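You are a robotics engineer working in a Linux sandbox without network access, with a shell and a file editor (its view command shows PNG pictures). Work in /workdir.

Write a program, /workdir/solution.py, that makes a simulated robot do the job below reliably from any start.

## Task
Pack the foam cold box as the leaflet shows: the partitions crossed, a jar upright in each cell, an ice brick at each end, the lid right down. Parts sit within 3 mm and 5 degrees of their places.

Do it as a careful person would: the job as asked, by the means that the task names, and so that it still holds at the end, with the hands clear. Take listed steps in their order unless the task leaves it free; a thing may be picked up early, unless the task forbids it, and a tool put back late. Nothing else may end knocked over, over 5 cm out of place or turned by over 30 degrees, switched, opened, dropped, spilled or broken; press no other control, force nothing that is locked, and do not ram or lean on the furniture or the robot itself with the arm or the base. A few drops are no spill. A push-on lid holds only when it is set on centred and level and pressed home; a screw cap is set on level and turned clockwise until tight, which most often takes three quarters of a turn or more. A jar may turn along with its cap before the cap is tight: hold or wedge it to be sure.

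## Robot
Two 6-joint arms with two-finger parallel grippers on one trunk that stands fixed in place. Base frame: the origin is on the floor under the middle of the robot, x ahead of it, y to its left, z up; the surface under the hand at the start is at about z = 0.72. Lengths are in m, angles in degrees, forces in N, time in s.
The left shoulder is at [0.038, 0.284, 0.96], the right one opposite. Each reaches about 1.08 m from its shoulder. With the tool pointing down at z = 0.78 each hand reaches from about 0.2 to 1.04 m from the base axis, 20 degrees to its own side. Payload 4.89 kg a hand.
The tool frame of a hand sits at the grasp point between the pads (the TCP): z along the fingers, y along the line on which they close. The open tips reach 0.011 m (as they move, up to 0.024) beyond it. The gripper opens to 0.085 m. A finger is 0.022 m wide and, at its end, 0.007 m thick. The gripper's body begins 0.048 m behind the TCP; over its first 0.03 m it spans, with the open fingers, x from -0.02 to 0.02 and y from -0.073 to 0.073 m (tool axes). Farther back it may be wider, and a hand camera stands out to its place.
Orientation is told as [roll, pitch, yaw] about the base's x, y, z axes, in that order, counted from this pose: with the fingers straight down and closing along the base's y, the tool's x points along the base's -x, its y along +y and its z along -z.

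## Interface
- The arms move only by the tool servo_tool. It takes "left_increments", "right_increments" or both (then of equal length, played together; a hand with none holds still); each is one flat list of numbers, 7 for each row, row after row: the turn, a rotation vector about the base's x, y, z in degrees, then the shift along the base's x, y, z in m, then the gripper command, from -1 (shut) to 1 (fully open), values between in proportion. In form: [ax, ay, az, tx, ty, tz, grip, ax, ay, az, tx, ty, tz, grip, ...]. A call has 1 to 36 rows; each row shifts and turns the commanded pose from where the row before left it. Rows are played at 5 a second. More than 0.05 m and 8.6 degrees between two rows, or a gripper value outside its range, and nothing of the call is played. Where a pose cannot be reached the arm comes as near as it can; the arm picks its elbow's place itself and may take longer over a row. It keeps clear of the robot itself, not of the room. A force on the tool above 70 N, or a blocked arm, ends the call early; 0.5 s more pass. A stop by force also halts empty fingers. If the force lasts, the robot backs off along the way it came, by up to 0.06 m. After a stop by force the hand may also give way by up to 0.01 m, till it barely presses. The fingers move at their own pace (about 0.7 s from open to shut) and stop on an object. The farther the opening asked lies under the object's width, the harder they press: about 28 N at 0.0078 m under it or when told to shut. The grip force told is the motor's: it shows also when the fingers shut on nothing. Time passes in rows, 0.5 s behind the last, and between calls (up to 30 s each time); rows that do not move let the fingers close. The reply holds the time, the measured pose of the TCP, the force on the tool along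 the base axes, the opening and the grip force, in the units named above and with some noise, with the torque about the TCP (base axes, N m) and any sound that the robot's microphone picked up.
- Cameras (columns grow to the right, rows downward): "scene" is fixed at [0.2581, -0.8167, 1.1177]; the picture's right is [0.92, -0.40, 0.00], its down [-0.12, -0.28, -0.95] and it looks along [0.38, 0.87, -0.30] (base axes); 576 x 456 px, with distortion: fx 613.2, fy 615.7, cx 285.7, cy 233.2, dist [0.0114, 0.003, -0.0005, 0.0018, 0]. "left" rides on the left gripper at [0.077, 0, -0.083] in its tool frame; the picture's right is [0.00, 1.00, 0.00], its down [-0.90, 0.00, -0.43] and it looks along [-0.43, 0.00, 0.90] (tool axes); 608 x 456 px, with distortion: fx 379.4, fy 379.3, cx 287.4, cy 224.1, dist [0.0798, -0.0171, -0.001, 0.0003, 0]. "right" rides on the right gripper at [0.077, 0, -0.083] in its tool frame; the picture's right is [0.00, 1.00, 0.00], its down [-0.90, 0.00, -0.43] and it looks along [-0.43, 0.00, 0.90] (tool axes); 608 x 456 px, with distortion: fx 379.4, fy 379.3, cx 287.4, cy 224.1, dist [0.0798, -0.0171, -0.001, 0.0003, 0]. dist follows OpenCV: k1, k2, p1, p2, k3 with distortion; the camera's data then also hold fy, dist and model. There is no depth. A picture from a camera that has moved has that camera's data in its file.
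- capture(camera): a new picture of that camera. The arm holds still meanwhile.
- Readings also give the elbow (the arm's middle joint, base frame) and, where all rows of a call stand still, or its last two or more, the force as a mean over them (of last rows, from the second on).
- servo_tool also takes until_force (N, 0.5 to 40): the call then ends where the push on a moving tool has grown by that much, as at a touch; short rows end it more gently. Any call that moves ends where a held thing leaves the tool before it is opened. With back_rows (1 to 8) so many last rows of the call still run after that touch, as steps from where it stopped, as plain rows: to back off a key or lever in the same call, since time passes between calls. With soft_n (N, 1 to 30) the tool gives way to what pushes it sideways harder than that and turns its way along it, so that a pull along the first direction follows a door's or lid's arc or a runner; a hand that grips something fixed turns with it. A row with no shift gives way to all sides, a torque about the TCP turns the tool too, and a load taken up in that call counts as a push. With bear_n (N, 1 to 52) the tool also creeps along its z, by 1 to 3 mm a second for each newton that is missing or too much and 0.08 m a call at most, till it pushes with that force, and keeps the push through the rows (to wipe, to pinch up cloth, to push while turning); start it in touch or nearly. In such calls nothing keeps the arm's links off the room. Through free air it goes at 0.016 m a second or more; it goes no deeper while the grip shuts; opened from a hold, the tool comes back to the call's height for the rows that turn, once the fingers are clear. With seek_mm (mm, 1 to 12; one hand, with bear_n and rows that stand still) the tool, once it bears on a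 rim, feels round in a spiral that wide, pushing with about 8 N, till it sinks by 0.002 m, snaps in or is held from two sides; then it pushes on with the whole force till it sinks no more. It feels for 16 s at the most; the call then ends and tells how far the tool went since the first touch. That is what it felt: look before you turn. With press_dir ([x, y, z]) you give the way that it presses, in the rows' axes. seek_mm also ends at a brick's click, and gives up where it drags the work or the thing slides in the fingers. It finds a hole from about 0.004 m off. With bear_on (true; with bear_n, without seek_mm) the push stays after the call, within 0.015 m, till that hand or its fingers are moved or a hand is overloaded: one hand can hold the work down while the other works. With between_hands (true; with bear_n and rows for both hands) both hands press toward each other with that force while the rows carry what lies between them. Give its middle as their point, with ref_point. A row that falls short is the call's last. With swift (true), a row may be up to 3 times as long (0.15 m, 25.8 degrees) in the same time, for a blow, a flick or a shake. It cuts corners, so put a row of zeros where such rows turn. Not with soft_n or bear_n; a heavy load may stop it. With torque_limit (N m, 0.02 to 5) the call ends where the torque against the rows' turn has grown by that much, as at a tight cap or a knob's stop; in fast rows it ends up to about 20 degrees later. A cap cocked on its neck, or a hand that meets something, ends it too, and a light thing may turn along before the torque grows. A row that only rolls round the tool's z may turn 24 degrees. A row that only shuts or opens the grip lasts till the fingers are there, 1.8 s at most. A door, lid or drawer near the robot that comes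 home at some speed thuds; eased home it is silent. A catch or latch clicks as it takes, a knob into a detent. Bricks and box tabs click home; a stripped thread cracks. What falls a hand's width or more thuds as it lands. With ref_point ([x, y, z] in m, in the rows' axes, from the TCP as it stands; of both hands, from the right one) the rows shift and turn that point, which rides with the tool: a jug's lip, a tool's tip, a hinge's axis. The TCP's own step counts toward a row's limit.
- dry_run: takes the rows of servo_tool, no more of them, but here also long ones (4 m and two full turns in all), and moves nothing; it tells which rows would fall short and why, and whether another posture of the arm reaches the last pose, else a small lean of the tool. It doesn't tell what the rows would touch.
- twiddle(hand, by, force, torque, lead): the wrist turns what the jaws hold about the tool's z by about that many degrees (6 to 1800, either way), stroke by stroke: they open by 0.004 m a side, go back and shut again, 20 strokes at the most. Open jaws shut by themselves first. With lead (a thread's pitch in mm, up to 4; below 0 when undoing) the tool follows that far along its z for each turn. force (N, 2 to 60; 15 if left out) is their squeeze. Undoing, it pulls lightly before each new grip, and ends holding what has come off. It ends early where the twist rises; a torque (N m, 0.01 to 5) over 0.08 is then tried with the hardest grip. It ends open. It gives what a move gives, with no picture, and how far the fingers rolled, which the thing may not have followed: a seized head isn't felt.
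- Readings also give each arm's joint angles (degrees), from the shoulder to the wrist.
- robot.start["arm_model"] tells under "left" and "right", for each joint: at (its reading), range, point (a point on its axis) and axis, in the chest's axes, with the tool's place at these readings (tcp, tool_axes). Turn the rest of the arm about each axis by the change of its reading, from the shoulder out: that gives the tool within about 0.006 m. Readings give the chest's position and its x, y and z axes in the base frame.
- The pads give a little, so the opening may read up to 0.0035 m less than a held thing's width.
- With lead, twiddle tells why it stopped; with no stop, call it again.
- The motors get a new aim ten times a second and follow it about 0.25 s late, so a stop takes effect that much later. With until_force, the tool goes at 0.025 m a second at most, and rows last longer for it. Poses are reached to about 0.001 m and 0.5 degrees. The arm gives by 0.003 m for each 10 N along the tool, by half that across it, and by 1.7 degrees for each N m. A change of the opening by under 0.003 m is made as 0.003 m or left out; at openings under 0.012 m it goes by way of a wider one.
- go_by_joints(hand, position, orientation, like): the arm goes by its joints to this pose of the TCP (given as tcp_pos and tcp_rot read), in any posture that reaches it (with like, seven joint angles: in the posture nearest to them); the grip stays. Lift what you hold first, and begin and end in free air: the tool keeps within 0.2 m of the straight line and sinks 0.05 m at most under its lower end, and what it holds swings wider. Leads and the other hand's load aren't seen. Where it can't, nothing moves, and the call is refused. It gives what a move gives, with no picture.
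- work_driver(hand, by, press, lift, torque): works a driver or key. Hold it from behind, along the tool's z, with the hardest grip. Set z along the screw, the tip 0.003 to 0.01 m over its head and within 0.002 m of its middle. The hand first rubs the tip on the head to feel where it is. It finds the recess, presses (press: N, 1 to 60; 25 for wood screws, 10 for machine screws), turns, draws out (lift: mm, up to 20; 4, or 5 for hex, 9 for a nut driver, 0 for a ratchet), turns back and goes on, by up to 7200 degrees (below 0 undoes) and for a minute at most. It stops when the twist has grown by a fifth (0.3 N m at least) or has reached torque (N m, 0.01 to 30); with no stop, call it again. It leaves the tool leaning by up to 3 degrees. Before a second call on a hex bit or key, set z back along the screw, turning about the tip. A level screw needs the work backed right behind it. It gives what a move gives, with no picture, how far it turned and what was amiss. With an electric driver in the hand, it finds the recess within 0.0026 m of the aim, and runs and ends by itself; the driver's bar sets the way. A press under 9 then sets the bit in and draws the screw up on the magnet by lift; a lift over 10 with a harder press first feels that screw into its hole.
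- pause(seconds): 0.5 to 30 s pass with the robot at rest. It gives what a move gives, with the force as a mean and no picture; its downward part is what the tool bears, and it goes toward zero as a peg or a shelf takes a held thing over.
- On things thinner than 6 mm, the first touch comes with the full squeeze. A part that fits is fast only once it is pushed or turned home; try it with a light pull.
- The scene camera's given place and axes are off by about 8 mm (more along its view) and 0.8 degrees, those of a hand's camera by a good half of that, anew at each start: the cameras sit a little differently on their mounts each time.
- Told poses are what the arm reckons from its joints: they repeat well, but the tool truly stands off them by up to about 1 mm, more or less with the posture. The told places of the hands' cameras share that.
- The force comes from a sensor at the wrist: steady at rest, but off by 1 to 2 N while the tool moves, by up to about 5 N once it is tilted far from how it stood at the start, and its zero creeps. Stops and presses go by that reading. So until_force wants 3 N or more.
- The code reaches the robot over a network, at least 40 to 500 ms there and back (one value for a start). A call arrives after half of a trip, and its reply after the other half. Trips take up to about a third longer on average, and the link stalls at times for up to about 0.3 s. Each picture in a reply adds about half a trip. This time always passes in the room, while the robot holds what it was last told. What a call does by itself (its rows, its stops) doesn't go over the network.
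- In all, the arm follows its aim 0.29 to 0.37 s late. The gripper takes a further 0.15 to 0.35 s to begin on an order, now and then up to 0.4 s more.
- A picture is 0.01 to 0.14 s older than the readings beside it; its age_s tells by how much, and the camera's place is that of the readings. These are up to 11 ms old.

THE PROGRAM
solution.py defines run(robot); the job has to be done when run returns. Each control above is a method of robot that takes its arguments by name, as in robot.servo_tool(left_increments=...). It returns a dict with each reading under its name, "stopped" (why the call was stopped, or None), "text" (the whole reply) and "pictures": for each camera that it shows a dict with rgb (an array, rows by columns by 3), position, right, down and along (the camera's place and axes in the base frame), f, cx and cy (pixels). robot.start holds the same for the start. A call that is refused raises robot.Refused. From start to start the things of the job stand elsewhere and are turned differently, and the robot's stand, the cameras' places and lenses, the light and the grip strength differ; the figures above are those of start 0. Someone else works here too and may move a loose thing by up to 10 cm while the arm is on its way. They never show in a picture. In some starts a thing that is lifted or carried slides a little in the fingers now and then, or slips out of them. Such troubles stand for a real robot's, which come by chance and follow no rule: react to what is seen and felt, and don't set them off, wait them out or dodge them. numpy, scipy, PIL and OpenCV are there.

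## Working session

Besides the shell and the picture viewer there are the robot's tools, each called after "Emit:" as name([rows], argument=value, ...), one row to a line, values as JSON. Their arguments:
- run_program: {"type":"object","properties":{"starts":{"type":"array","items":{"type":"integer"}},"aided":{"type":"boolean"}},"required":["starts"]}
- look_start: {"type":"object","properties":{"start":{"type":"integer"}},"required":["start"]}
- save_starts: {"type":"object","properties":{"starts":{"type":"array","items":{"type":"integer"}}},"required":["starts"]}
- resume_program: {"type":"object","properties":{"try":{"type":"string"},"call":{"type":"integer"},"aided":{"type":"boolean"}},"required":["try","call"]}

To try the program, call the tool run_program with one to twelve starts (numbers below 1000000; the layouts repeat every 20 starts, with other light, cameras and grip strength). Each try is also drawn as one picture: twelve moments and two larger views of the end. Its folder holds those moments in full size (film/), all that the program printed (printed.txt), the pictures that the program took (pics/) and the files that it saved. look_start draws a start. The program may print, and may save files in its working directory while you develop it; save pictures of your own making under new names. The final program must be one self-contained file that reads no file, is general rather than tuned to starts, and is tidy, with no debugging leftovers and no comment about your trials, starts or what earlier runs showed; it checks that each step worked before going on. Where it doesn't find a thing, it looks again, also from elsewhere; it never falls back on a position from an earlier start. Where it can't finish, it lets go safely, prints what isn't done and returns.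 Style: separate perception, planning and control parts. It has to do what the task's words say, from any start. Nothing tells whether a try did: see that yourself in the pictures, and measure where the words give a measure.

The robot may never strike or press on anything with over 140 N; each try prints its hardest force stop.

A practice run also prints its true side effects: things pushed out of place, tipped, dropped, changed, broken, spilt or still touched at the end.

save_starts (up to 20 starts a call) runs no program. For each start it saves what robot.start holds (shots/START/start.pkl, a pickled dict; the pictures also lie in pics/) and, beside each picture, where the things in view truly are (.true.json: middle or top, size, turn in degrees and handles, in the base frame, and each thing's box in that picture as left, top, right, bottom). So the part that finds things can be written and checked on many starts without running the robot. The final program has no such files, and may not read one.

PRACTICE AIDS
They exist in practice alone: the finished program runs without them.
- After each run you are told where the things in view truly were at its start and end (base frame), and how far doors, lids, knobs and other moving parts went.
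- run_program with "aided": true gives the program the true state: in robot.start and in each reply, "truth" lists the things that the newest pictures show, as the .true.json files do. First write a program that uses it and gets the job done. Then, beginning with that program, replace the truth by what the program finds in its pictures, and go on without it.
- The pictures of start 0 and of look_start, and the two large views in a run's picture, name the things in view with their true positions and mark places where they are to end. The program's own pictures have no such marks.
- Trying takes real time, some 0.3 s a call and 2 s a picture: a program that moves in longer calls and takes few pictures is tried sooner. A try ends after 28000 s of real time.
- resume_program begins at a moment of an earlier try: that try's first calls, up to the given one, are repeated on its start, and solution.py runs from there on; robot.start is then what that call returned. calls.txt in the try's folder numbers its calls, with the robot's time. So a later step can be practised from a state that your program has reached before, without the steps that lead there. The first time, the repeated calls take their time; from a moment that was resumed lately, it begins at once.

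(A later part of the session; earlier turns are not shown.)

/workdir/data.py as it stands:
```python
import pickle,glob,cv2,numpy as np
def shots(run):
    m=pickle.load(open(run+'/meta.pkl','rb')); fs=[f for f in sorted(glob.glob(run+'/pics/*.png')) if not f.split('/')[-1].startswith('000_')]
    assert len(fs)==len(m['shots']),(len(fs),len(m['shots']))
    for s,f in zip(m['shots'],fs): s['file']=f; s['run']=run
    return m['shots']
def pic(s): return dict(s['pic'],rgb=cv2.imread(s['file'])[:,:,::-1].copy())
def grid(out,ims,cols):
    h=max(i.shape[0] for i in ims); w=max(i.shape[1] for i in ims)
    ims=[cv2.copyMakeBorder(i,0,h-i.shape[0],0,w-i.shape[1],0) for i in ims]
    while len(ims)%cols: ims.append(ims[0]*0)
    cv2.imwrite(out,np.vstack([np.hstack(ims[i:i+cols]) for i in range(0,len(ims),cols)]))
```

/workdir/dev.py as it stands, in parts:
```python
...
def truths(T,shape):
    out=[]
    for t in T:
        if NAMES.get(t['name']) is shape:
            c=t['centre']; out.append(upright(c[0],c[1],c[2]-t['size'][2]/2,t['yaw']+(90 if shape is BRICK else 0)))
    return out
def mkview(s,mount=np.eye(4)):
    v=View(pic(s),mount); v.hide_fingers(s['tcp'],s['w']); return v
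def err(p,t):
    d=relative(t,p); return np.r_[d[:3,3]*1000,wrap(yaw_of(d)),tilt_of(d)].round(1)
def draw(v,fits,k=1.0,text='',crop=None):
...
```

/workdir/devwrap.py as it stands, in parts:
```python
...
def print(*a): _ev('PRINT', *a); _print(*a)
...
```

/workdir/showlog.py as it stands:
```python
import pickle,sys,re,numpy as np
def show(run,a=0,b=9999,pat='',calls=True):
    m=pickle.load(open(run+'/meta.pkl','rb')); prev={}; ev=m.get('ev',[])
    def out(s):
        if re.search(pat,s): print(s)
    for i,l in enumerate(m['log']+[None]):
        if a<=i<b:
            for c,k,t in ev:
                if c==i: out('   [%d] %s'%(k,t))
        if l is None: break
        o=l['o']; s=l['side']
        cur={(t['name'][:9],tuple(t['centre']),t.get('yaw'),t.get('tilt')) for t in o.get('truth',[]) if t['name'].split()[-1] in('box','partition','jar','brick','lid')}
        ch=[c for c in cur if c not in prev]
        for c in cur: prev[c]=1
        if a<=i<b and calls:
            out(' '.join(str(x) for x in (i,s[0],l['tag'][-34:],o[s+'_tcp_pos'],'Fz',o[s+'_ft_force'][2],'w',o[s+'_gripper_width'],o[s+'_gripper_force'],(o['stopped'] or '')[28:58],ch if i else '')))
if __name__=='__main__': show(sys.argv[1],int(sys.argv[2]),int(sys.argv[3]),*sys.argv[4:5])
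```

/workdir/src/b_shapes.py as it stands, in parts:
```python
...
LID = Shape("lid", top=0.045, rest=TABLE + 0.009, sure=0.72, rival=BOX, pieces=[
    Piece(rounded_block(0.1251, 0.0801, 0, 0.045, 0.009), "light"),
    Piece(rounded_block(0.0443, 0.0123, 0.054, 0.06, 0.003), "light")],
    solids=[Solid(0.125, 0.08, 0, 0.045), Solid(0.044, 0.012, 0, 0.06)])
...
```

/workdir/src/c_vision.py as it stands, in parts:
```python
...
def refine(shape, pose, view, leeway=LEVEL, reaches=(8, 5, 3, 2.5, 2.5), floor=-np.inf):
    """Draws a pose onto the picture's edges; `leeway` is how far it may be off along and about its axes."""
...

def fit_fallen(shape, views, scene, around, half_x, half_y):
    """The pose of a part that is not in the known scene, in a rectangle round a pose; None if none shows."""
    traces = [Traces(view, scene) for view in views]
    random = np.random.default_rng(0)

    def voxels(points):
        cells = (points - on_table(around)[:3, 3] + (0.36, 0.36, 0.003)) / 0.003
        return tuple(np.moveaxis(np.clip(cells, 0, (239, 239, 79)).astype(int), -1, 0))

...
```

```bash
cd /workdir && for s in 44 46 51 52 53; do echo == $s; python3 showlog.py runs/017_start$s 0 10000 'fallen |pickup|handover |PRINT|CRASH' | grep -v ' dry ' | cut -c1-200 | sed 's/take\/sightings\///; s/fit_fallen//; s/array//' | head -36; done
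```

```text
== 44
   [63] PRINT Setback-dropper ice brick insert/move/play/servo_tool 2 16
   [63] PRINT Setback: the ice brick slipped out of the fingers.
   [66] fallen  ice brick m1164 s0.74 [ 0.817 -0.08   0.76 ] tilt 17 ('err', ([ 0., -2., -5.]), 18)
   [72] fallen  ice brick m1103 s0.69 [ 0.817 -0.081  0.759] tilt 162 ('err', ([-0., -3., -6.]), 18)
   [73] fallen  ice brick m1230 s0.76 [ 0.817 -0.078  0.76 ] tilt 17 ('err', ([-0., -0., -5.]), 18)
   [76] fallen retrieve/examine/ ice brick m4200 s0.80 [ 0.817 -0.079  0.76 ] tilt 17 ('err', ([ 0., -1., -5.]), 18)
   [76] PRINT Setback: the fallen ice brick cannot be got at.
   [79] fallen  ice brick m1151 s0.73 [ 0.817 -0.08   0.76 ] tilt 17 ('err', ([-0., -2., -5.]), 18)
   [80] fallen  ice brick m1226 s0.75 [ 0.816 -0.079  0.76 ] tilt 17 ('err', ([-1., -1., -5.]), 18)
   [83] fallen retrieve/examine/ ice brick m4160 s0.80 [ 0.817 -0.079  0.76 ] tilt 17 ('err', ([ 0., -1., -5.]), 18)
   [83] PRINT Setback: the fallen ice brick cannot be got at.
   [86] fallen  ice brick m1091 s0.69 [ 0.817 -0.081  0.759] tilt 162 ('err', ([ 0., -3., -6.]), 18)
   [87] fallen  ice brick m1225 s0.76 [ 0.816 -0.079  0.759] tilt 166 ('err', ([-1., -1., -6.]), 18)
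   [90] fallen retrieve/examine/ ice brick m4217 s0.80 [ 0.817 -0.079  0.759] tilt 16 ('err', ([ 0., -1., -6.]), 18)
   [90] PRINT Setback: the fallen ice brick cannot be got at.
   [93] fallen  ice brick m1084 s0.69 [ 0.816 -0.081  0.759] tilt 161 ('err', ([-1., -3., -6.]), 18)
   [94] fallen  ice brick m1229 s0.76 [ 0.817 -0.079  0.759] tilt 165 ('err', ([-0., -1., -6.]), 18)
   [97] fallen retrieve/examine/ ice brick m4175 s0.81 [ 0.817 -0.079  0.759] tilt 15 ('err', ([-0., -1., -6.]), 18)
   [97] PRINT Setback: the fallen ice brick cannot be got at.
   [100] fallen  ice brick m1143 s0.74 [ 0.818 -0.08   0.761] tilt 18 ('err', ([ 1., -2., -4.]), 18)
   [101] fallen  ice brick m1222 s0.76 [ 0.815 -0.079  0.76 ] tilt 166 ('err', ([-2., -1., -5.]), 18)
   [104] fallen retrieve/examine/ ice brick m4164 s0.81 [ 0.817 -0.079  0.759] tilt 15 ('err', ([ 0., -1., -6.]), 18)
   [104] PRINT Setback: the fallen ice brick cannot be got at.
   [104] PRINT Not in place: ice brick, lid.
== 46
   [37] PRINT Setback-dropper jar insert/move/play/servo_tool 4 15
   [37] PRINT Setback: the jar slipped out of the fingers.
   [59] fallen  jar m1602 s0.67 [ 0.702 -0.338  1.009] tilt 145 ('err', ([ -29., -408.,  239.]), 0)
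   [63] fallen  jar m3058 s0.66 [ 0.798 -0.321  1.039] tilt 127 ('err', ([  67., -391.,  269.]), 0)
   [67] fallen  jar m216 s0.37 [0.547 0.046 0.744] tilt 91 ('err', ([ 0., -0., -1.]), 90)
   [68] fallen  jar m928 s0.79 [ 0.901 -0.245  0.912] tilt 151 ('err', ([ 170., -315.,  142.]), 0)
   [71] fallen retrieve/examine/ jar m1221 s0.78 [ 0.976 -0.345  0.852] tilt 148 ('err', ([ 245., -415.,   82.]), 0)
   [74] fallen retrieve/examine/ jar m1915 s0.89 [ 0.988 -0.379  0.831] tilt 164 ('err', ([ 257., -449.,   61.]), 0)
145 r e/choose_pickup/use/park/move/play [0.45, -0.4204, 1.0498] Fz -0.2 w 0.0852 0.1  []
   [74] PRINT Setback: the fallen jar cannot be got at.
   [78] fallen  jar m1881 s0.70 [ 0.697 -0.344  1.018] tilt 134 ('err', ([ -34., -414.,  248.]), 0)
   [82] fallen  jar m2807 s0.56 [ 0.78  -0.337  1.037] tilt 132 ('err', ([  49., -407.,  267.]), 0)
   [86] fallen  jar m218 s0.40 [0.546 0.047 0.747] tilt 97 ('err', ([-1.,  1.,  2.]), 90)
   [89] fallen retrieve/examine/ jar m941 s0.39 [0.548 0.045 0.745] tilt 91 ('err', ([ 1., -1.,  0.]), 90)
   [90] fallen  jar m1112 s0.73 [ 0.878 -0.218  0.937] tilt 150 ('err', ([ 147., -288.,  167.]), 0)
   [94] fallen  jar m288 s0.50 [0.546 0.049 0.746] tilt 98 ('err', ([-1.,  3.,  1.]), 90)
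   [97] fallen retrieve/examine/ jar m948 s0.40 [0.548 0.045 0.746] tilt 91 ('err', ([ 1., -1.,  1.]), 90)
   [97] pickup right lean 1 twist -43 slant 90 0.05 0.068 [-0.008  0.008  0.027]
   [97] handover right slant 0 twists 90 0 0.047 0.065 [0.    0.    0.051]
   [97] PRINT Setback: the hands cannot pass the jar.
   [101] fallen  jar m327 s0.58 [ 0.613 -0.119  0.751] tilt 92 ('err', ([-0., -3.,  2.]), 90)
   [102] fallen  jar m1804 s0.64 [ 0.693 -0.323  1.011] tilt 150 ('err', ([  80., -207.,  262.]), 90)
   [106] fallen  jar m3160 s0.68 [ 0.786 -0.333  1.028] tilt 147 ('err', ([ 173., -217.,  279.]), 90)
   [110] fallen  jar m269 s0.33 [ 0.613 -0.12   0.743] tilt 91 ('err', ([-0., -4., -6.]), 90)
   [111] fallen  jar m1145 s0.66 [ 0.861 -0.189  0.977] tilt 137 ('err', ([248., -73., 228.]), 90)
   [115] fallen  jar m326 s0.41 [ 0.613 -0.118  0.743] tilt 91 ('err', ([ 0., -2., -6.]), 90)
   [118] fallen retrieve/examine/ jar m1085 s0.45 [ 0.612 -0.117  0.749] tilt 93 ('err', ([-1., -1.,  0.]), 90)
   [118] pickup right lean 5 twist -89 slant 90 0.05 0.068 [ 0.008 -0.008  0.027]
   [118] handover right slant 0 twists 90 0 0.047 0.065 [-0.    -0.     0.051]
   [134] PRINT Setback-dropper ice brick insert/move/play/servo_tool 2 13
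   [134] PRINT Setback: the ice brick slipped out of the fingers.
   [137] fallen  ice brick m1132 s0.66 [ 0.781 -0.121  0.739] tilt 95 ('err', ([-4., -5.,  2.]), 90)
   [138] fallen  ice brick m1352 s0.72 [ 0.784 -0.116  0.735] tilt 93 ('err', ([-1., -0., -2.]), 90)
   [141] fallen retrieve/examine/ ice brick m4645 s0.76 [ 0.784 -0.119  0.737] tilt 91 ('err', ([-1., -3., -0.]), 90)
   [141] pickup right lean 1 twist -5 slant 90 0.066 0.084 [-0.023  0.005  0.033]
   [141] handover right slant 0 twists -0 0 0.026 0.044 [0.04  0.    0.034]
== 51
   [37] PRINT Setback-dropper jar insert/move/play/servo_tool 8 17
   [37] PRINT Setback: the jar slipped out of the fingers.
   [40] fallen  jar m949 s0.59 [ 0.768 -0.075  0.782] tilt 164 ('err', ([ -7., -10.,  12.]), 180)
   [43] fallen retrieve/examine/ jar m1352 s0.74 [ 0.774 -0.065  0.775] tilt 179 ('err', ([-1., -0.,  5.]), 180)
   [43] PRINT Setback: the fallen jar cannot be got at.
   [46] fallen  jar m994 s0.66 [ 0.767 -0.074  0.78 ] tilt 168 ('err', ([-8., -9., 10.]), 180)
   [49] fallen retrieve/examine/ jar m1371 s0.74 [ 0.774 -0.065  0.775] tilt 180 ('err', ([-1., -0.,  5.]), 180)
   [49] PRINT Setback: the fallen jar cannot be got at.
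   [52] fallen  jar m1131 s0.68 [ 0.774 -0.064  0.775] tilt 179 ('err', ([-1.,  1.,  5.]), 180)
   [55] fallen retrieve/examine/ jar m1348 s0.74 [ 0.775 -0.064  0.775] tilt 179 ('err', ([0., 1., 5.]), 180)
   [55] PRINT Setback: the fallen jar cannot be got at.
   [58] fallen  jar m1123 s0.69 [ 0.774 -0.065  0.775] tilt 179 ('err', ([-1.,  0.,  5.]), 180)
   [61] fallen retrieve/examine/ jar m1375 s0.75 [ 0.774 -0.065  0.775] tilt 180 ('err', ([-1.,  0.,  5.]), 180)
   [61] PRINT Setback: the fallen jar cannot be got at.
   [64] fallen  jar m1164 s0.88 [ 0.774 -0.065  0.768] tilt 179 ('err', ([-1.,  0., -2.]), 180)
   [67] fallen retrieve/examine/ jar m1405 s0.72 [ 0.774 -0.065  0.775] tilt 179 ('err', ([-1., -0.,  5.]), 180)
   [67] PRINT Setback: the fallen jar cannot be got at.
   [67] PRINT Not in place: jar, jar, jar, jar, ice brick, ice brick, lid.
== 52
   [59] PRINT Setback-dropper ice brick insert/move/play/servo_tool 2 19
   [59] PRINT Setback: the ice brick slipped out of the fingers.
   [62] fallen  ice brick m0 s0.00 [ 0.722 -0.263  0.807] tilt 68 ('err', ([-80.,  -4.,  48.]), 0)
   [64] PRINT Setback-dropper ice brick insert/move/play/servo_tool 3 17
   [64] PRINT Setback: the ice brick slipped out of the fingers.
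   [67] fallen  ice brick m1070 s0.72 [ 0.782 -0.235  0.744] tilt 87 ('err', ([ 3., -3.,  0.]), 87)
   [74] fallen  ice brick m1036 s0.73 [ 0.782 -0.235  0.744] tilt 89 ('err', ([ 3., -3., -0.]), 87)
   [75] fallen  ice brick m1424 s0.68 [ 0.78  -0.236  0.747] tilt 94 ('err', ([ 1., -4.,  3.]), 87)
   [78] fallen retrieve/examine/ ice brick m2917 s0.51 [ 0.781 -0.234  0.743] tilt 89 ('err', ([ 2., -2., -1.]), 87)
   [78] pickup right lean 5 twist 59 slant 90 0.066 0.084 [-0.023  0.012  0.033]
   [78] handover right slant 0 twists -0 0 0.026 0.044 [0.04  0.    0.034]
   [86] fallen  ice brick m139 s0.38 [ 0.342 -0.135  0.759] tilt 17 ('err', ([-351., -180.,  -10.]), 0)
   [88] fallen  ice brick m151 s0.41 [ 0.343 -0.107  0.758] tilt 17 ('err', ([-350., -152.,  -11.]), 0)
   [91] fallen  ice brick m117 s0.29 [0.308 0.075 0.766] tilt 48 ('err', ([-385.,   30.,   -3.]), 0)
   [92] PRINT Setback: no ice brick is to be seen within reach.
   [103] fallen  ice brick m141 s0.40 [ 0.333 -0.132  0.769] tilt 146 ('err', ([-360., -177.,    0.]), 0)
   [105] fallen  ice brick m149 s0.40 [ 0.339 -0.109  0.755] tilt 23 ('err', ([-354., -154.,  -14.]), 0)
   [108] fallen  ice brick m110 s0.27 [0.311 0.083 0.765] tilt 32 ('err', ([-382.,   38.,   -4.]), 0)
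   [109] PRINT Setback: no ice brick is to be seen within reach.
   [109] PRINT Not in place: ice brick, lid.
== 53
   [37] PRINT Setback-dropper jar insert/move/play/servo_tool 0 15
   [37] PRINT Setback: the jar slipped out of the fingers.
   [55] fallen  jar m1100 s0.80 [ 0.87  -0.376  0.981] tilt 114 ('err', ([169., -59., 227.]), 102)
   [59] fallen  jar m250 s0.37 [ 0.702 -0.316  0.747] tilt 97 ('err', ([ 1.,  1., -7.]), 102)
   [60] fallen  jar m1600 s0.61 [ 0.751 -0.52   1.002] tilt 156 ('err', ([  50., -203.,  248.]), 102)
   [64] fallen  jar m537 s0.74 [ 0.942 -0.296  0.901] tilt 135 ('err', ([241.,  21., 147.]), 102)
   [67] fallen retrieve/examine/ jar m1173 s0.85 [ 1.028 -0.431  0.856] tilt 140 ('err', ([ 327., -114.,  102.]), 102)
   [70] fallen retrieve/examine/ jar m3473 s0.85 [ 0.98  -0.454  0.916] tilt 159 ('err', ([ 279., -137.,  162.]), 102)
137 r e/choose_pickup/use/park/move/play [0.4499, -0.4199, 1.0497] Fz 0.1 w 0.0853 0.1  []
   [70] PRINT Setback: the fallen jar cannot be got at.
   [74] fallen  jar m1283 s0.77 [ 0.831 -0.369  1.007] tilt 135 ('err', ([130., -52., 253.]), 102)
   [78] fallen  jar m260 s0.37 [ 0.702 -0.319  0.75 ] tilt 108 ('err', ([ 1., -2., -4.]), 102)
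   [79] fallen  jar m1814 s0.70 [ 0.76  -0.541  1.019] tilt 127 ('err', ([  59., -224.,  265.]), 102)
   [83] fallen  jar m576 s0.68 [ 0.917 -0.274  0.929] tilt 131 ('err', ([216.,  43., 175.]), 102)
   [87] fallen  jar m171 s0.34 [ 0.704 -0.317  0.748] tilt 102 ('err', ([ 3., -0., -6.]), 102)
   [88] fallen  jar m277 s0.52 [ 0.702 -0.322  0.75 ] tilt 106 ('err', ([ 1., -5., -4.]), 102)
   [91] fallen retrieve/examine/ jar m1344 s0.53 [ 0.701 -0.318  0.753] tilt 105 ('err', ([-0., -1., -1.]), 102)
   [91] pickup right lean 4 twist -70 slant 105 0.05 0.068 [ 0.012 -0.     0.03 ]
   [91] handover right slant 0 twists -90 -0 0.05 0.068 [-0.    -0.     0.033]
   [94] PRINT Setback-dropper jar take/rise/move/check_load/holds/rest/play/servo_tool 2 9
   [94] PRINT Setback: the jar slipped out of the fingers.
   [119] PRINT Setback-dropper lid 5 9
   [119] PRINT Setback: the lid slipped out of the fingers.
   [123] PRINT Setback-lid [([0.706, 0.008, 0.755], -83.0, 0), ([0.748, 0.354, 0.759], -88.0, 0)]
   [130] PRINT Setback-dropper lid 8 18
   [130] PRINT Setback: the lid slipped out of the fingers.
   [134] PRINT Setback-lid [([0.706, 0.008, 0.755], -83.0, 0), ([0.707, 0.099, 0.821], -80.0, 9)]
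   [146] PRINT Setback: the box is not to be seen.
   [156] PRINT Setback: the box is not to be seen.
   [156] PRINT Not in place: lid.
```

```bash
cd /workdir && for s in 42 45 46 48 49 50 53; do echo == $s; python3 showlog.py runs/017_start$s 0 10000 ' lid |-lid' | grep -v ' dry '| grep '^   \[' | cut -c1-200 | head -14; done
```

```text
== 42
   [70] spot close_box/take/measure lid v1.00 s0.88 w0.82 err [0.7, -0.1, -0.0, 0.3]
   [71] refine grasp lid v0.53 s0.89 w0.79 err [0.7, 0.2, 0.1, 0.3]
   [71] PRINT Setback-dropper lid 2 9
   [71] PRINT Setback: the lid slipped out of the fingers.
   [75] PRINT Setback-lid [([0.742, -0.092, 0.755], -90.0, 0), ([0.739, 0.251, 0.759], -90.0, 0)]
   [76] spot clear_box lid None
   [81] spot close_box/take/measure lid v1.00 s0.97 w0.96 err [0.2, -0.7, 0.3, 0.0]
   [82] refine grasp lid v0.53 s0.90 w0.86 err [0.4, -0.3, 0.4, -0.0]
   [82] PRINT Setback-dropper lid 10 17
   [82] PRINT Setback: the lid slipped out of the fingers.
   [86] PRINT Setback-lid [([0.742, -0.092, 0.755], -90.0, 0), ([0.736, -0.058, 0.824], -88.0, 6)]
   [87] spot clear_box lid v1.00 s0.94 w0.93 err [3.0, 1.5, 0.0, 0.9]
   [88] refine grasp lid v0.53 s0.35 w0.33 err [2.3, 0.4, 0.9, 1.3]
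   [88] PRINT Setback: the lid is no longer where it was.
== 45
   [95] spot close_box/take/measure lid v1.00 s0.96 w0.95 err [-0.1, 0.5, -0.2, 0.6]
   [96] refine grasp lid v0.53 s0.94 w0.91 err [0.3, 0.2, -0.1, 0.5]
   [96] PRINT Setback-dropper lid 3 18
   [96] PRINT Setback: the lid slipped out of the fingers.
   [100] PRINT Setback-lid [([0.741, 0.011, 0.755], -123.0, 0), ([0.745, 0.31, 0.767], -101.0, 6)]
   [101] spot clear_box lid None
   [108] spot close_box/take/measure lid None
   [110] spot close_box/take/measure lid None
   [120] PRINT Setback: no lid is to be seen within reach.
   [128] spot close_box/take/measure lid None
   [130] spot close_box/take/measure lid None
   [136] spot close_box/take/measure lid None
   [141] PRINT Setback: no lid is to be seen within reach.
== 46
   [149] spot close_box/take/measure lid v1.00 s0.79 w0.72 err [-0.4, 0.0, 0.0, -0.1]
   [150] refine grasp lid v0.53 s0.84 w0.83 err [-0.0, -0.9, 0.2, -0.1]
   [150] PRINT Setback-dropper lid 7 17
   [150] PRINT Setback: the lid slipped out of the fingers.
   [154] PRINT Setback-lid [([0.7, 0.105, 0.755], -92.0, 0), ([0.698, 0.247, 0.808], -90.0, 25)]
   [155] spot clear_box lid None
== 48
   [95] spot close_box/take/measure lid None
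   [96] PRINT Setback: no lid is to be seen within reach.
   [114] spot close_box/take/measure lid None
   [115] PRINT Setback: no lid is to be seen within reach.
== 49
   [95] spot close_box/take/measure lid v1.00 s1.00 w1.00 err [0.0, 1.1, 0.2, 0.2]
   [96] refine grasp lid v0.51 s0.77 w0.72 err [-0.5, 1.0, -0.2, -0.0]
   [96] PRINT Setback-dropper lid 2 8
   [96] PRINT Setback: the lid slipped out of the fingers.
   [100] PRINT Setback-lid [([0.782, 0.05, 0.755], -78.0, 0), ([0.795, 0.419, 0.767], -27.0, 6)]
   [101] spot clear_box lid None
   [114] spot close_box/take/measure lid None
   [116] spot close_box/take/measure lid None
   [120] PRINT Setback: no lid is to be seen within reach.
   [126] spot close_box/take/measure lid None
   [139] PRINT Setback: no lid is to be seen within reach.
== 50
   [82] spot close_box/take/measure lid v1.00 s0.90 w0.89 err [0.4, 0.4, 0.0, 0.6]
   [83] refine grasp lid v0.52 s0.78 w0.78 err [0.7, 0.1, 0.4, 0.5]
   [83] PRINT Setback: the lid slipped out of the fingers.
   [87] spot close_box/take/measure lid v1.00 s0.89 w0.89 err [0.0, 0.9, 0.3, -0.2]
   [88] refine grasp lid v0.52 s0.79 w0.78 err [0.6, 0.3, 0.3, -0.2]
   [88] PRINT Setback: the lid slipped out of the fingers.
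   [92] spot close_box/take/measure lid v1.00 s0.89 w0.89 err [0.1, 0.2, -0.1, -0.2]
   [93] refine grasp lid v0.52 s0.85 w0.83 err [0.4, -0.3, 0.3, -0.2]
   [93] PRINT Setback-dropper lid 7 18
   [93] PRINT Setback: the lid slipped out of the fingers.
   [97] PRINT Setback-lid [([0.682, -0.051, 0.755], -98.0, 0), ([0.683, 0.11, 0.803], -94.0, 19)]
   [98] spot clear_box lid None
== 53
   [118] spot close_box/take/measure lid v1.00 s0.99 w0.99 err [0.4, -0.1, 0.2, 0.3]
   [119] refine grasp lid v0.51 s0.85 w0.85 err [0.5, -0.6, 0.2, 0.4]
   [119] PRINT Setback-dropper lid 5 9
   [119] PRINT Setback: the lid slipped out of the fingers.
   [123] PRINT Setback-lid [([0.706, 0.008, 0.755], -83.0, 0), ([0.748, 0.354, 0.759], -88.0, 0)]
   [124] spot clear_box lid None
   [129] spot close_box/take/measure lid v1.00 s0.99 w0.98 err [-0.1, -0.0, -0.1, 0.4]
   [130] refine grasp lid v0.51 s0.88 w0.88 err [0.2, -0.4, 0.2, 0.3]
   [130] PRINT Setback-dropper lid 8 18
   [130] PRINT Setback: the lid slipped out of the fingers.
   [134] PRINT Setback-lid [([0.706, 0.008, 0.755], -83.0, 0), ([0.707, 0.099, 0.821], -80.0, 9)]
   [135] spot clear_box lid None
```

```bash
cd /workdir && cat > t20.py <<'E'
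from dev import *
S=shots('runs/017_start48'); ims=[]
for i,s in enumerate(S):
    T=truths(s['truth'] or [],LID)
    if T and s['side']=='left' and ('survey' in s['name'] or 'measure' in s['name']):
        v=mkview(s,s['mount']); f=refine(LID,T[0],v,(0.006, 0.006, 0.0015, 0.1, 0.1, 4.0),(5,3,2.5,2.5))
        print(i,s['name'],round(f.visible,2),round(f.support,2),round(f.weakest,2),err(f.pose,T[0]))
        if i in (95,114) or (len(ims)<1 and f.visible>.7): ims+=[cv2.imread(s['file']),draw(v,[f],text=str(i))]
grid('tmp/g.png',ims[::2]+ims[1::2],3)
E
python3 t20.py; python3 showlog.py runs/017_start52 0 10000 '.' | grep -v ' dry ' | awk '/\[78\] pickup/{p=1} /\[80\]/{p=0} p' | cut -c1-260 | head -50; python3 showlog.py runs/017_start50 0 10000 '.' | grep -v ' dry ' | awk '/\[83\] refine/{p=1} /\[94\]/{p=0} p' | grep -v '^   .*\(packed\|consensus\|spot\)' | cut -c1-160 | head -60
```

```text
14 take/sightings/survey/look_from/look 1.0 0.68 0.61 [-0.6 -0.6  0.7  0.4  0. ]
15 take/measure/look_from/look 0.84 0.52 0.49 [-0.5  0.   1.3  1.6  0. ]
21 take/measure/look_from/look 0.8 0.52 0.47 [-0.2 -0.2  1.2  1.5  0. ]
22 take/measure/look_from/look 0.89 0.56 0.51 [-0.6  0.8  1.2  1.4  0. ]
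28 take/sightings/survey/look_from/look 1.0 0.7 0.62 [-0.4 -0.4  0.6  0.3  0. ]
82 close_box/take/sightings/survey/look_from/look 1.0 0.66 0.58 [-0.8 -0.4  0.7  0.4  0. ]
84 close_box/take/sightings/survey/look_from/look 1.0 0.64 0.55 [-0.6  1.2  0.3  0.7  0. ]
86 close_box/take/sightings/survey/look_from/look 0.61 0.75 0.71 [ 0.5 -1.4  0.  -0.9  0. ]
88 close_box/take/sightings/survey/look_from/look 1.0 0.55 0.42 [-0.3 -1.2  0.4  1.   0. ]
90 close_box/take/sightings/survey/look_from/look 0.29 0.87 0.85 [ 0.5  1.2 -0.   0.2  0. ]
92 close_box/take/sightings/survey/look_from/look 0.75 0.6 0.57 [ 1.1 -2.   0.3 -0.6  0. ]
94 close_box/take/sightings/survey/look_from/look 0.7 0.75 0.71 [-0.7  1.3  0.4 -0.1  0. ]
95 close_box/take/measure/look_from/look 1.0 0.55 0.51 [-0.7 -0.8  0.1 -0.1  0. ]
101 close_box/take/sightings/survey/look_from/look 1.0 0.69 0.61 [-0.3 -0.3  0.6  0.5  0. ]
103 close_box/take/sightings/survey/look_from/look 1.0 0.6 0.51 [-0.6  1.4  0.1  0.7  0. ]
105 close_box/take/sightings/survey/look_from/look 0.62 0.78 0.75 [ 0.7 -0.7  0.1 -0.8  0. ]
107 close_box/take/sightings/survey/look_from/look 1.0 0.55 0.43 [-0.7 -1.3  0.4  0.8  0. ]
109 close_box/take/sightings/survey/look_from/look 0.3 0.85 0.84 [ 0.7  0.9 -0.   0.2  0. ]
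111 close_box/take/sightings/survey/look_from/look 0.78 0.61 0.57 [ 1.1 -2.3  0.  -0.7  0. ]
113 close_box/take/sightings/survey/look_from/look 0.69 0.75 0.73 [-0.8  1.   0.3 -0.2  0. ]
114 close_box/take/measure/look_from/look 1.0 0.56 0.53 [-1.2 -1.  -0.1 -0.   0. ]
   [78] pickup right lean 5 twist 59 slant 90 0.066 0.084 [-0.023  0.012  0.033]
161 r htings/retrieve/close_in/move/play [0.7656, -0.2669, 0.8798] Fz 0.2 w 0.0853 0.1  []
162 r ve/close_in/feel_toward/lower/play [0.7682, -0.2552, 0.7447] Fz -0.7 w 0.0853 0.1  []
163 r e_in/shut_on/set_opening/rest/play [0.7682, -0.2554, 0.7447] Fz -0.5 w 0.066 23.5  [('blue ice ', (0.78, -0.232, 0.745), -101.0, 88)]
164 r /sightings/retrieve/rise/move/play [0.7681, -0.2556, 0.8428] Fz -1.3 w 0.066 23.7  [('blue ice ', (0.779, -0.232, 0.843), -101.0, 88)]
165 r /sightings/retrieve/rise/move/play [0.7697, -0.2543, 0.8441] Fz -2.0 w 0.066 24.1  [('blue ice ', (0.781, -0.231, 0.844), -101.0, 88)]
   [78] handover right slant 0 twists -0 0 0.026 0.044 [0.04  0.    0.034]
166 r tings/retrieve/hand_over/move/play [0.7692, -0.2542, 0.9002] Fz -2.7 w 0.066 24.1  [('blue ice ', (0.78, -0.231, 0.9), -101.0, 88)]
167 r tings/retrieve/hand_over/move/play [0.7447, -0.2632, 0.9026] Fz -2.2 w 0.066 23.5  [('blue ice ', (0.771, -0.259, 0.903), -92.0, 44)]
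168 l rieve/hand_over/close_in/move/play [0.8093, -0.1947, 0.966] Fz -1.0 w 0.0439 0.1  []
169 l er/close_in/feel_toward/lower/play [0.8097, -0.2436, 0.917] Fz -0.6 w 0.0439 0.0  []
170 l e_in/shut_on/set_opening/rest/play [0.8097, -0.2436, 0.9174] Fz 0.4 w 0.0265 23.3  [('blue ice ', (0.77, -0.259, 0.902), -91.0, 44)]
171 r ve/hand_over/set_opening/rest/play [0.7445, -0.2628, 0.9031] Fz 0.0 w 0.0843 0.0  [('blue ice ', (0.77, -0.259, 0.901), -91.0, 44)]
172 r tings/retrieve/hand_over/move/play [0.7442, -0.3191, 0.9588] Fz -0.1 w 0.0843 0.2  []
173 r rieve/hand_over/use/park/move/play [0.4498, -0.4198, 1.0491] Fz 0.2 w 0.0843 0.0  []
174 l htings/retrieve/put_back/move/play [0.6431, -0.0857, 0.8805] Fz -0.9 w 0.0258 24.0  [('blue ice ', (0.604, -0.085, 0.859), -90.0, 1)]
175 l tings/retrieve/put_back/lower/play [0.6437, -0.0858, 0.863] Fz 0.0 w 0.0258 24.1 : the force on the tool change [('blue ice ', (0.604, -0.085, 0.841), -90.0, 1)]
176 l _back/let_go/set_opening/rest/play [0.6436, -0.0858, 0.863] Fz -0.8 w 0.0445 0.1  [('blue ice ', (0.357, -0.357, 0.013), -144.0, 90)]
177 l take/use/park/rise/move/play [0.6433, -0.0857, 0.88] Fz -1.4 w 0.0445 0.0  [('blue ice ', (0.357, -0.357, 0.013), 150.0, 90)]
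178 l take/use/park/move/play [0.4499, 0.4188, 1.05] Fz -0.7 w 0.0445 0.1  []
179 r take/measure/look_from/move/play [0.59, -0.0849, 0.9109] Fz 0.2 w 0.0843 0.2  []
   [79] spot take/measure ice brick None
180 r ghtings/survey/look_from/move/play [0.5873, -0.2994, 1.0955] Fz -0.3 w 0.0843 0.1  []
181 r ghtings/survey/look_from/move/play [0.6472, -0.5394, 1.0955] Fz 0.4 w 0.0843 0.0  []
182 r ghtings/survey/look_from/move/play [0.8078, -0.0593, 1.0951] Fz 0.1 w 0.0843 0.0  []
183 r ghtings/survey/look_from/move/play [0.8067, -0.0606, 1.0967] Fz 0.4 w 0.0843 0.0  []
184 r ghtings/survey/look_from/move/play [0.4269, -0.3008, 1.0969] Fz -0.2 w 0.0843 0.1  []
185 r ghtings/survey/look_from/move/play [0.6469, -0.02, 1.0969] Fz -0.2 w 0.0843 0.1  []
186 r ightings/survey/use/park/move/play [0.4498, -0.4204, 1.0501] Fz 0.5 w 0.0843 0.1  []
187 l ghtings/survey/look_from/move/play [0.6471, 0.0187, 1.0963] Fz -0.2 w 0.0847 0.0  []
188 l ightings/survey/use/park/move/play [0.4497, 0.4188, 1.0501] Fz -1.0 w 0.0847 0.0  []
189 r ghtings/survey/look_from/move/play [0.4667, -0.0201, 1.0965] Fz -0.4 w 0.0843 0.0  []
   [86] fallen take/sightings/fit_fallen ice brick m139 s0.38 [ 0.342 -0.135  0.759] tilt 17 ('err', array([-351., -180.,  -10.]), 0)
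190 r ightings/survey/use/park/move/play [0.4494, -0.42, 1.0506] Fz 0.2 w 0.0843 0.0  []
191 l ghtings/survey/look_from/move/play [0.8071, 0.0587, 1.0968] Fz -0.7 w 0.0847 0.1  []
192 l ghtings/survey/look_from/move/play [0.4675, 0.0184, 1.0964] Fz -0.6 w 0.0847 0.1  []
193 l ghtings/survey/look_from/move/play [0.4667, 0.0203, 1.0963] Fz -0.2 w 0.0847 0.1  []
   [88] fallen take/sightings/fit_fallen ice brick m151 s0.41 [ 0.343 -0.107  0.758] tilt 17 ('err', array([-350., -152.,  -11.]), 0)
194 l ghtings/survey/look_from/move/play [0.7471, 0.3005, 1.0965] Fz -0.9 w 0.0847 0.1  []
195 l ghtings/survey/look_from/move/play [0.5874, 0.3002, 1.0964] Fz -1.3 w 0.0847 0.1  []
196 l ghtings/survey/look_from/move/play [0.4271, 0.3001, 1.0963] Fz -1.3 w 0.0847 0.1  []
   [91] fallen take/sightings/fit_fallen ice brick m117 s0.29 [0.308 0.075 0.766] tilt 48 ('err', array([-385.,   30.,   -3.]), 0)
197 l ghtings/survey/look_from/move/play [0.6464, 0.5404, 1.0969] Fz -0.5 w 0.0847 0.0  []
   [92] PRINT Setback: no ice brick is to be seen within reach.
198 l o_box/find_box/look_from/move/play [0.679, -0.0446, 0.9827] Fz -1.0 w 0.0847 0.1  []
   [93] spot look_into_box/find_box box v0.88 s0.83 w0.73 err [1.8, 1.6, -0.1, -0.1]
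199 l look_into_box/look_from/move/play [0.6444, -0.0794, 0.943] Fz -0.6 w 0.0847 0.0  []
   [94] spot look_into_box box v0.69 s0.87 w0.85 err [2.0, 1.2, -0.2, 0.1]
200 l look_into_box/look_from/move/play [0.6444, -0.0111, 0.9437] Fz -1.0 w 0.0847 0.1  []
   [95] spot look_into_box box v0.73 s0.83 w0.80 err [1.7, 1.4, 0.6, -0.1]
   [83] refine grasp lid v0.52 s0.78 w0.78 err [0.7, 0.1, 0.4, 0.5]
182 l close_box/take/grasp/move/play [0.7572, 0.3076, 0.838] Fz 0.8 w 0.0407 0.0  []
183 l /take/grasp/feel_toward/lower/play [0.7569, 0.3073, 0.7982] Fz 0.2 w 0.0407 0.0  []
184 l rasp/shut_on/set_opening/rest/play [0.7569, 0.3073, 0.7984] Fz 0.7 w 0.0232 15.4  []
185 l close_box/take/rise/move/play [0.7572, 0.3075, 0.8706] Fz -0.7 w 0.0228 0.2 : the held thing left the tool [('foam lid', (0.757, 0.308, 0.759), -89.0, 0)]
186 l se/move/check_load/holds/rest/play [0.7571, 0.3075, 0.8707] Fz -0.7 w 0.0228 0.1  []
   [83] PRINT Setback: the lid slipped out of the fingers.
187 l make_safe/rise/move/play [0.7571, 0.3076, 0.8798] Fz -0.3 w 0.0228 0.0  []
188 l o_box/find_box/look_from/move/play [0.6691, -0.0492, 0.9828] Fz 0.0 w 0.0851 0.0  []
189 l look_into_box/look_from/move/play [0.6288, -0.0772, 0.9432] Fz 0.1 w 0.0851 0.1  []
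190 l look_into_box/look_from/move/play [0.6389, -0.01, 0.9431] Fz -0.4 w 0.0851 0.2  []
191 l x/take/measure/look_from/move/play [0.7442, 0.3079, 0.9666] Fz 0.4 w 0.0851 0.0  []
192 l close_box/take/grasp/move/play [0.7582, 0.3079, 0.88] Fz 0.3 w 0.0395 0.0  []
193 l close_box/take/grasp/move/play [0.7577, 0.3077, 0.8432] Fz 0.5 w 0.0395 0.1  []
   [88] refine grasp lid v0.52 s0.79 w0.78 err [0.6, 0.3, 0.3, -0.2]
194 l close_box/take/grasp/move/play [0.7568, 0.3073, 0.8383] Fz 0.2 w 0.0395 0.0  []
195 l /take/grasp/feel_toward/lower/play [0.7572, 0.3076, 0.7986] Fz 0.5 w 0.0395 0.0  []
196 l rasp/shut_on/set_opening/rest/play [0.7571, 0.3076, 0.7988] Fz 1.4 w 0.0224 19.4  []
197 l close_box/take/rise/move/play [0.7572, 0.3074, 0.8463] Fz -0.4 w 0.0228 0.1 : the held thing left the tool []
198 l se/move/check_load/holds/rest/play [0.757, 0.3073, 0.8464] Fz -0.2 w 0.0228 0.0  []
   [88] PRINT Setback: the lid slipped out of the fingers.
199 l make_safe/rise/move/play [0.7569, 0.3072, 0.8804] Fz -0.5 w 0.0228 0.0  []
200 l o_box/find_box/look_from/move/play [0.6693, -0.05, 0.9828] Fz -0.3 w 0.0851 0.0  []
201 l look_into_box/look_from/move/play [0.6285, -0.0784, 0.9432] Fz 0.5 w 0.0851 0.1  []
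202 l look_into_box/look_from/move/play [0.6383, -0.0113, 0.9429] Fz -0.5 w 0.0851 0.1  []
203 l x/take/measure/look_from/move/play [0.7448, 0.3078, 0.967] Fz -0.2 w 0.0851 0.2  []
204 l close_box/take/grasp/move/play [0.7568, 0.3071, 0.8801] Fz 0.6 w 0.0403 0.1  []
205 l close_box/take/grasp/move/play [0.7566, 0.3075, 0.8431] Fz 0.7 w 0.0403 0.0  []
   [93] refine grasp lid v0.52 s0.85 w0.83 err [0.4, -0.3, 0.3, -0.2]
206 l close_box/take/grasp/move/play [0.7567, 0.3074, 0.8381] Fz 0.5 w 0.0403 0.0  []
207 l /take/grasp/feel_toward/lower/play [0.7564, 0.3075, 0.7988] Fz 0.4 w 0.0403 0.0  []
208 l rasp/shut_on/set_opening/rest/play [0.7564, 0.3075, 0.799] Fz 1.2 w 0.0251 5.9 : the held thing left the tool [('foam lid', (0.756, 0.308, 0.759), -89.0, 
209 l rasp/shut_on/set_opening/rest/play [0.7563, 0.3075, 0.7991] Fz 0.6 w 0.0312 2.0 : the held thing left the tool []
210 l rasp/shut_on/set_opening/rest/play [0.7563, 0.3075, 0.7992] Fz 0.9 w 0.0236 4.6  []
211 l close_box/take/rise/move/play [0.7565, 0.3074, 0.8939] Fz -1.2 w 0.0232 2.7  [('foam lid', (0.756, 0.308, 0.854), -89.0, 0)]
212 l close_box/move/play [0.6822, 0.3075, 0.8938] Fz -0.4 w 0.0232 1.9  [('foam lid', (0.682, 0.308, 0.854), -89.0, 0)]
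   [93] PRINT Setback-dropper lid 7 18
213 l close_box/move/play [0.6821, -0.0514, 0.9337] Fz 0.0 w 0.0228 0.1  [('foam lid', (0.683, 0.11, 0.803), -94.0, 19), ('blue ice ', (0.696, 0.039, 0.769), -9
214 l ox/move/check_load/holds/rest/play [0.6821, -0.0515, 0.9337] Fz 0.1 w 0.0228 0.0  []
   [93] PRINT Setback: the lid slipped out of the fingers.
215 l look_from/move/play [0.6399, 0.0956, 1.1196] Fz 0.3 w 0.0851 0.1  []
216 l look_from/move/play [0.6571, 0.0322, 1.0236] Fz 1.0 w 0.0851 0.1  []
217 l look_from/move/play [0.7597, 0.0823, 1.0168] Fz -0.3 w 0.0851 0.0  []
218 l look_from/move/play [0.7593, 0.0834, 1.0171] Fz -0.2 w 0.0851 0.0  []
219 l look_from/move/play [0.6569, 0.1573, 1.0235] Fz -0.5 w 0.0851 0.1  []
   [97] PRINT Setback-lid [([0.682, -0.051, 0.755], -98.0, 0), ([0.683, 0.11, 0.803], -94.0, 19)]
220 l clear_box/look_from/move/play [0.6691, -0.0504, 1.0223] Fz 0.1 w 0.0851 0.1  []
221 l o_box/find_box/look_from/move/play [0.6692, -0.0504, 0.9826] Fz 0.8 w 0.0851 0.1  []
222 l ox/box_guesses/look_from/move/play [0.6469, 0.0194, 1.096] Fz -0.2 w 0.0851 0.1  []
223 l o_box/find_box/look_from/move/play [0.6725, -0.0528, 0.9822] Fz 1.0 w 0.0851 0.0  []
224 l ox/box_guesses/look_from/move/play [0.4674, 0.02, 1.0953] Fz 0.1 w 0.0851 0.1  []
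225 l o_box/find_box/look_from/move/play [0.6693, -0.0489, 0.9819] Fz 0.6 w 0.0851 0.0  []
226 l ox/box_guesses/look_from/move/play [0.8072, 0.0599, 1.0956] Fz -0.3 w 0.0851 0.1  []
227 l ox/box_guesses/look_from/move/play [0.5881, 0.2998, 1.0961] Fz -0.1 w 0.0851 0.1  []
228 l ox/box_guesses/look_from/move/play [0.7483, 0.2996, 1.0958] Fz 0.6 w 0.0851 0.1  []
229 l ox/box_guesses/look_from/move/play [0.4276, 0.2997, 1.0957] Fz -0.2 w 0.0851 0.2  []
230 l ox/box_guesses/look_from/move/play [0.647, 0.5399, 1.096] Fz -0.4 w 0.0851 0.0  []
   [108] PRINT Setback: the box is not to be seen.
231 l o_box/find_box/look_from/move/play [0.6695, -0.0499, 0.9828] Fz 0.0 w 0.0851 0.0  []
232 l ox/box_guesses/look_from/move/play [0.6471, 0.0199, 1.0961] Fz -0.6 w 0.0851 0.2  []
```

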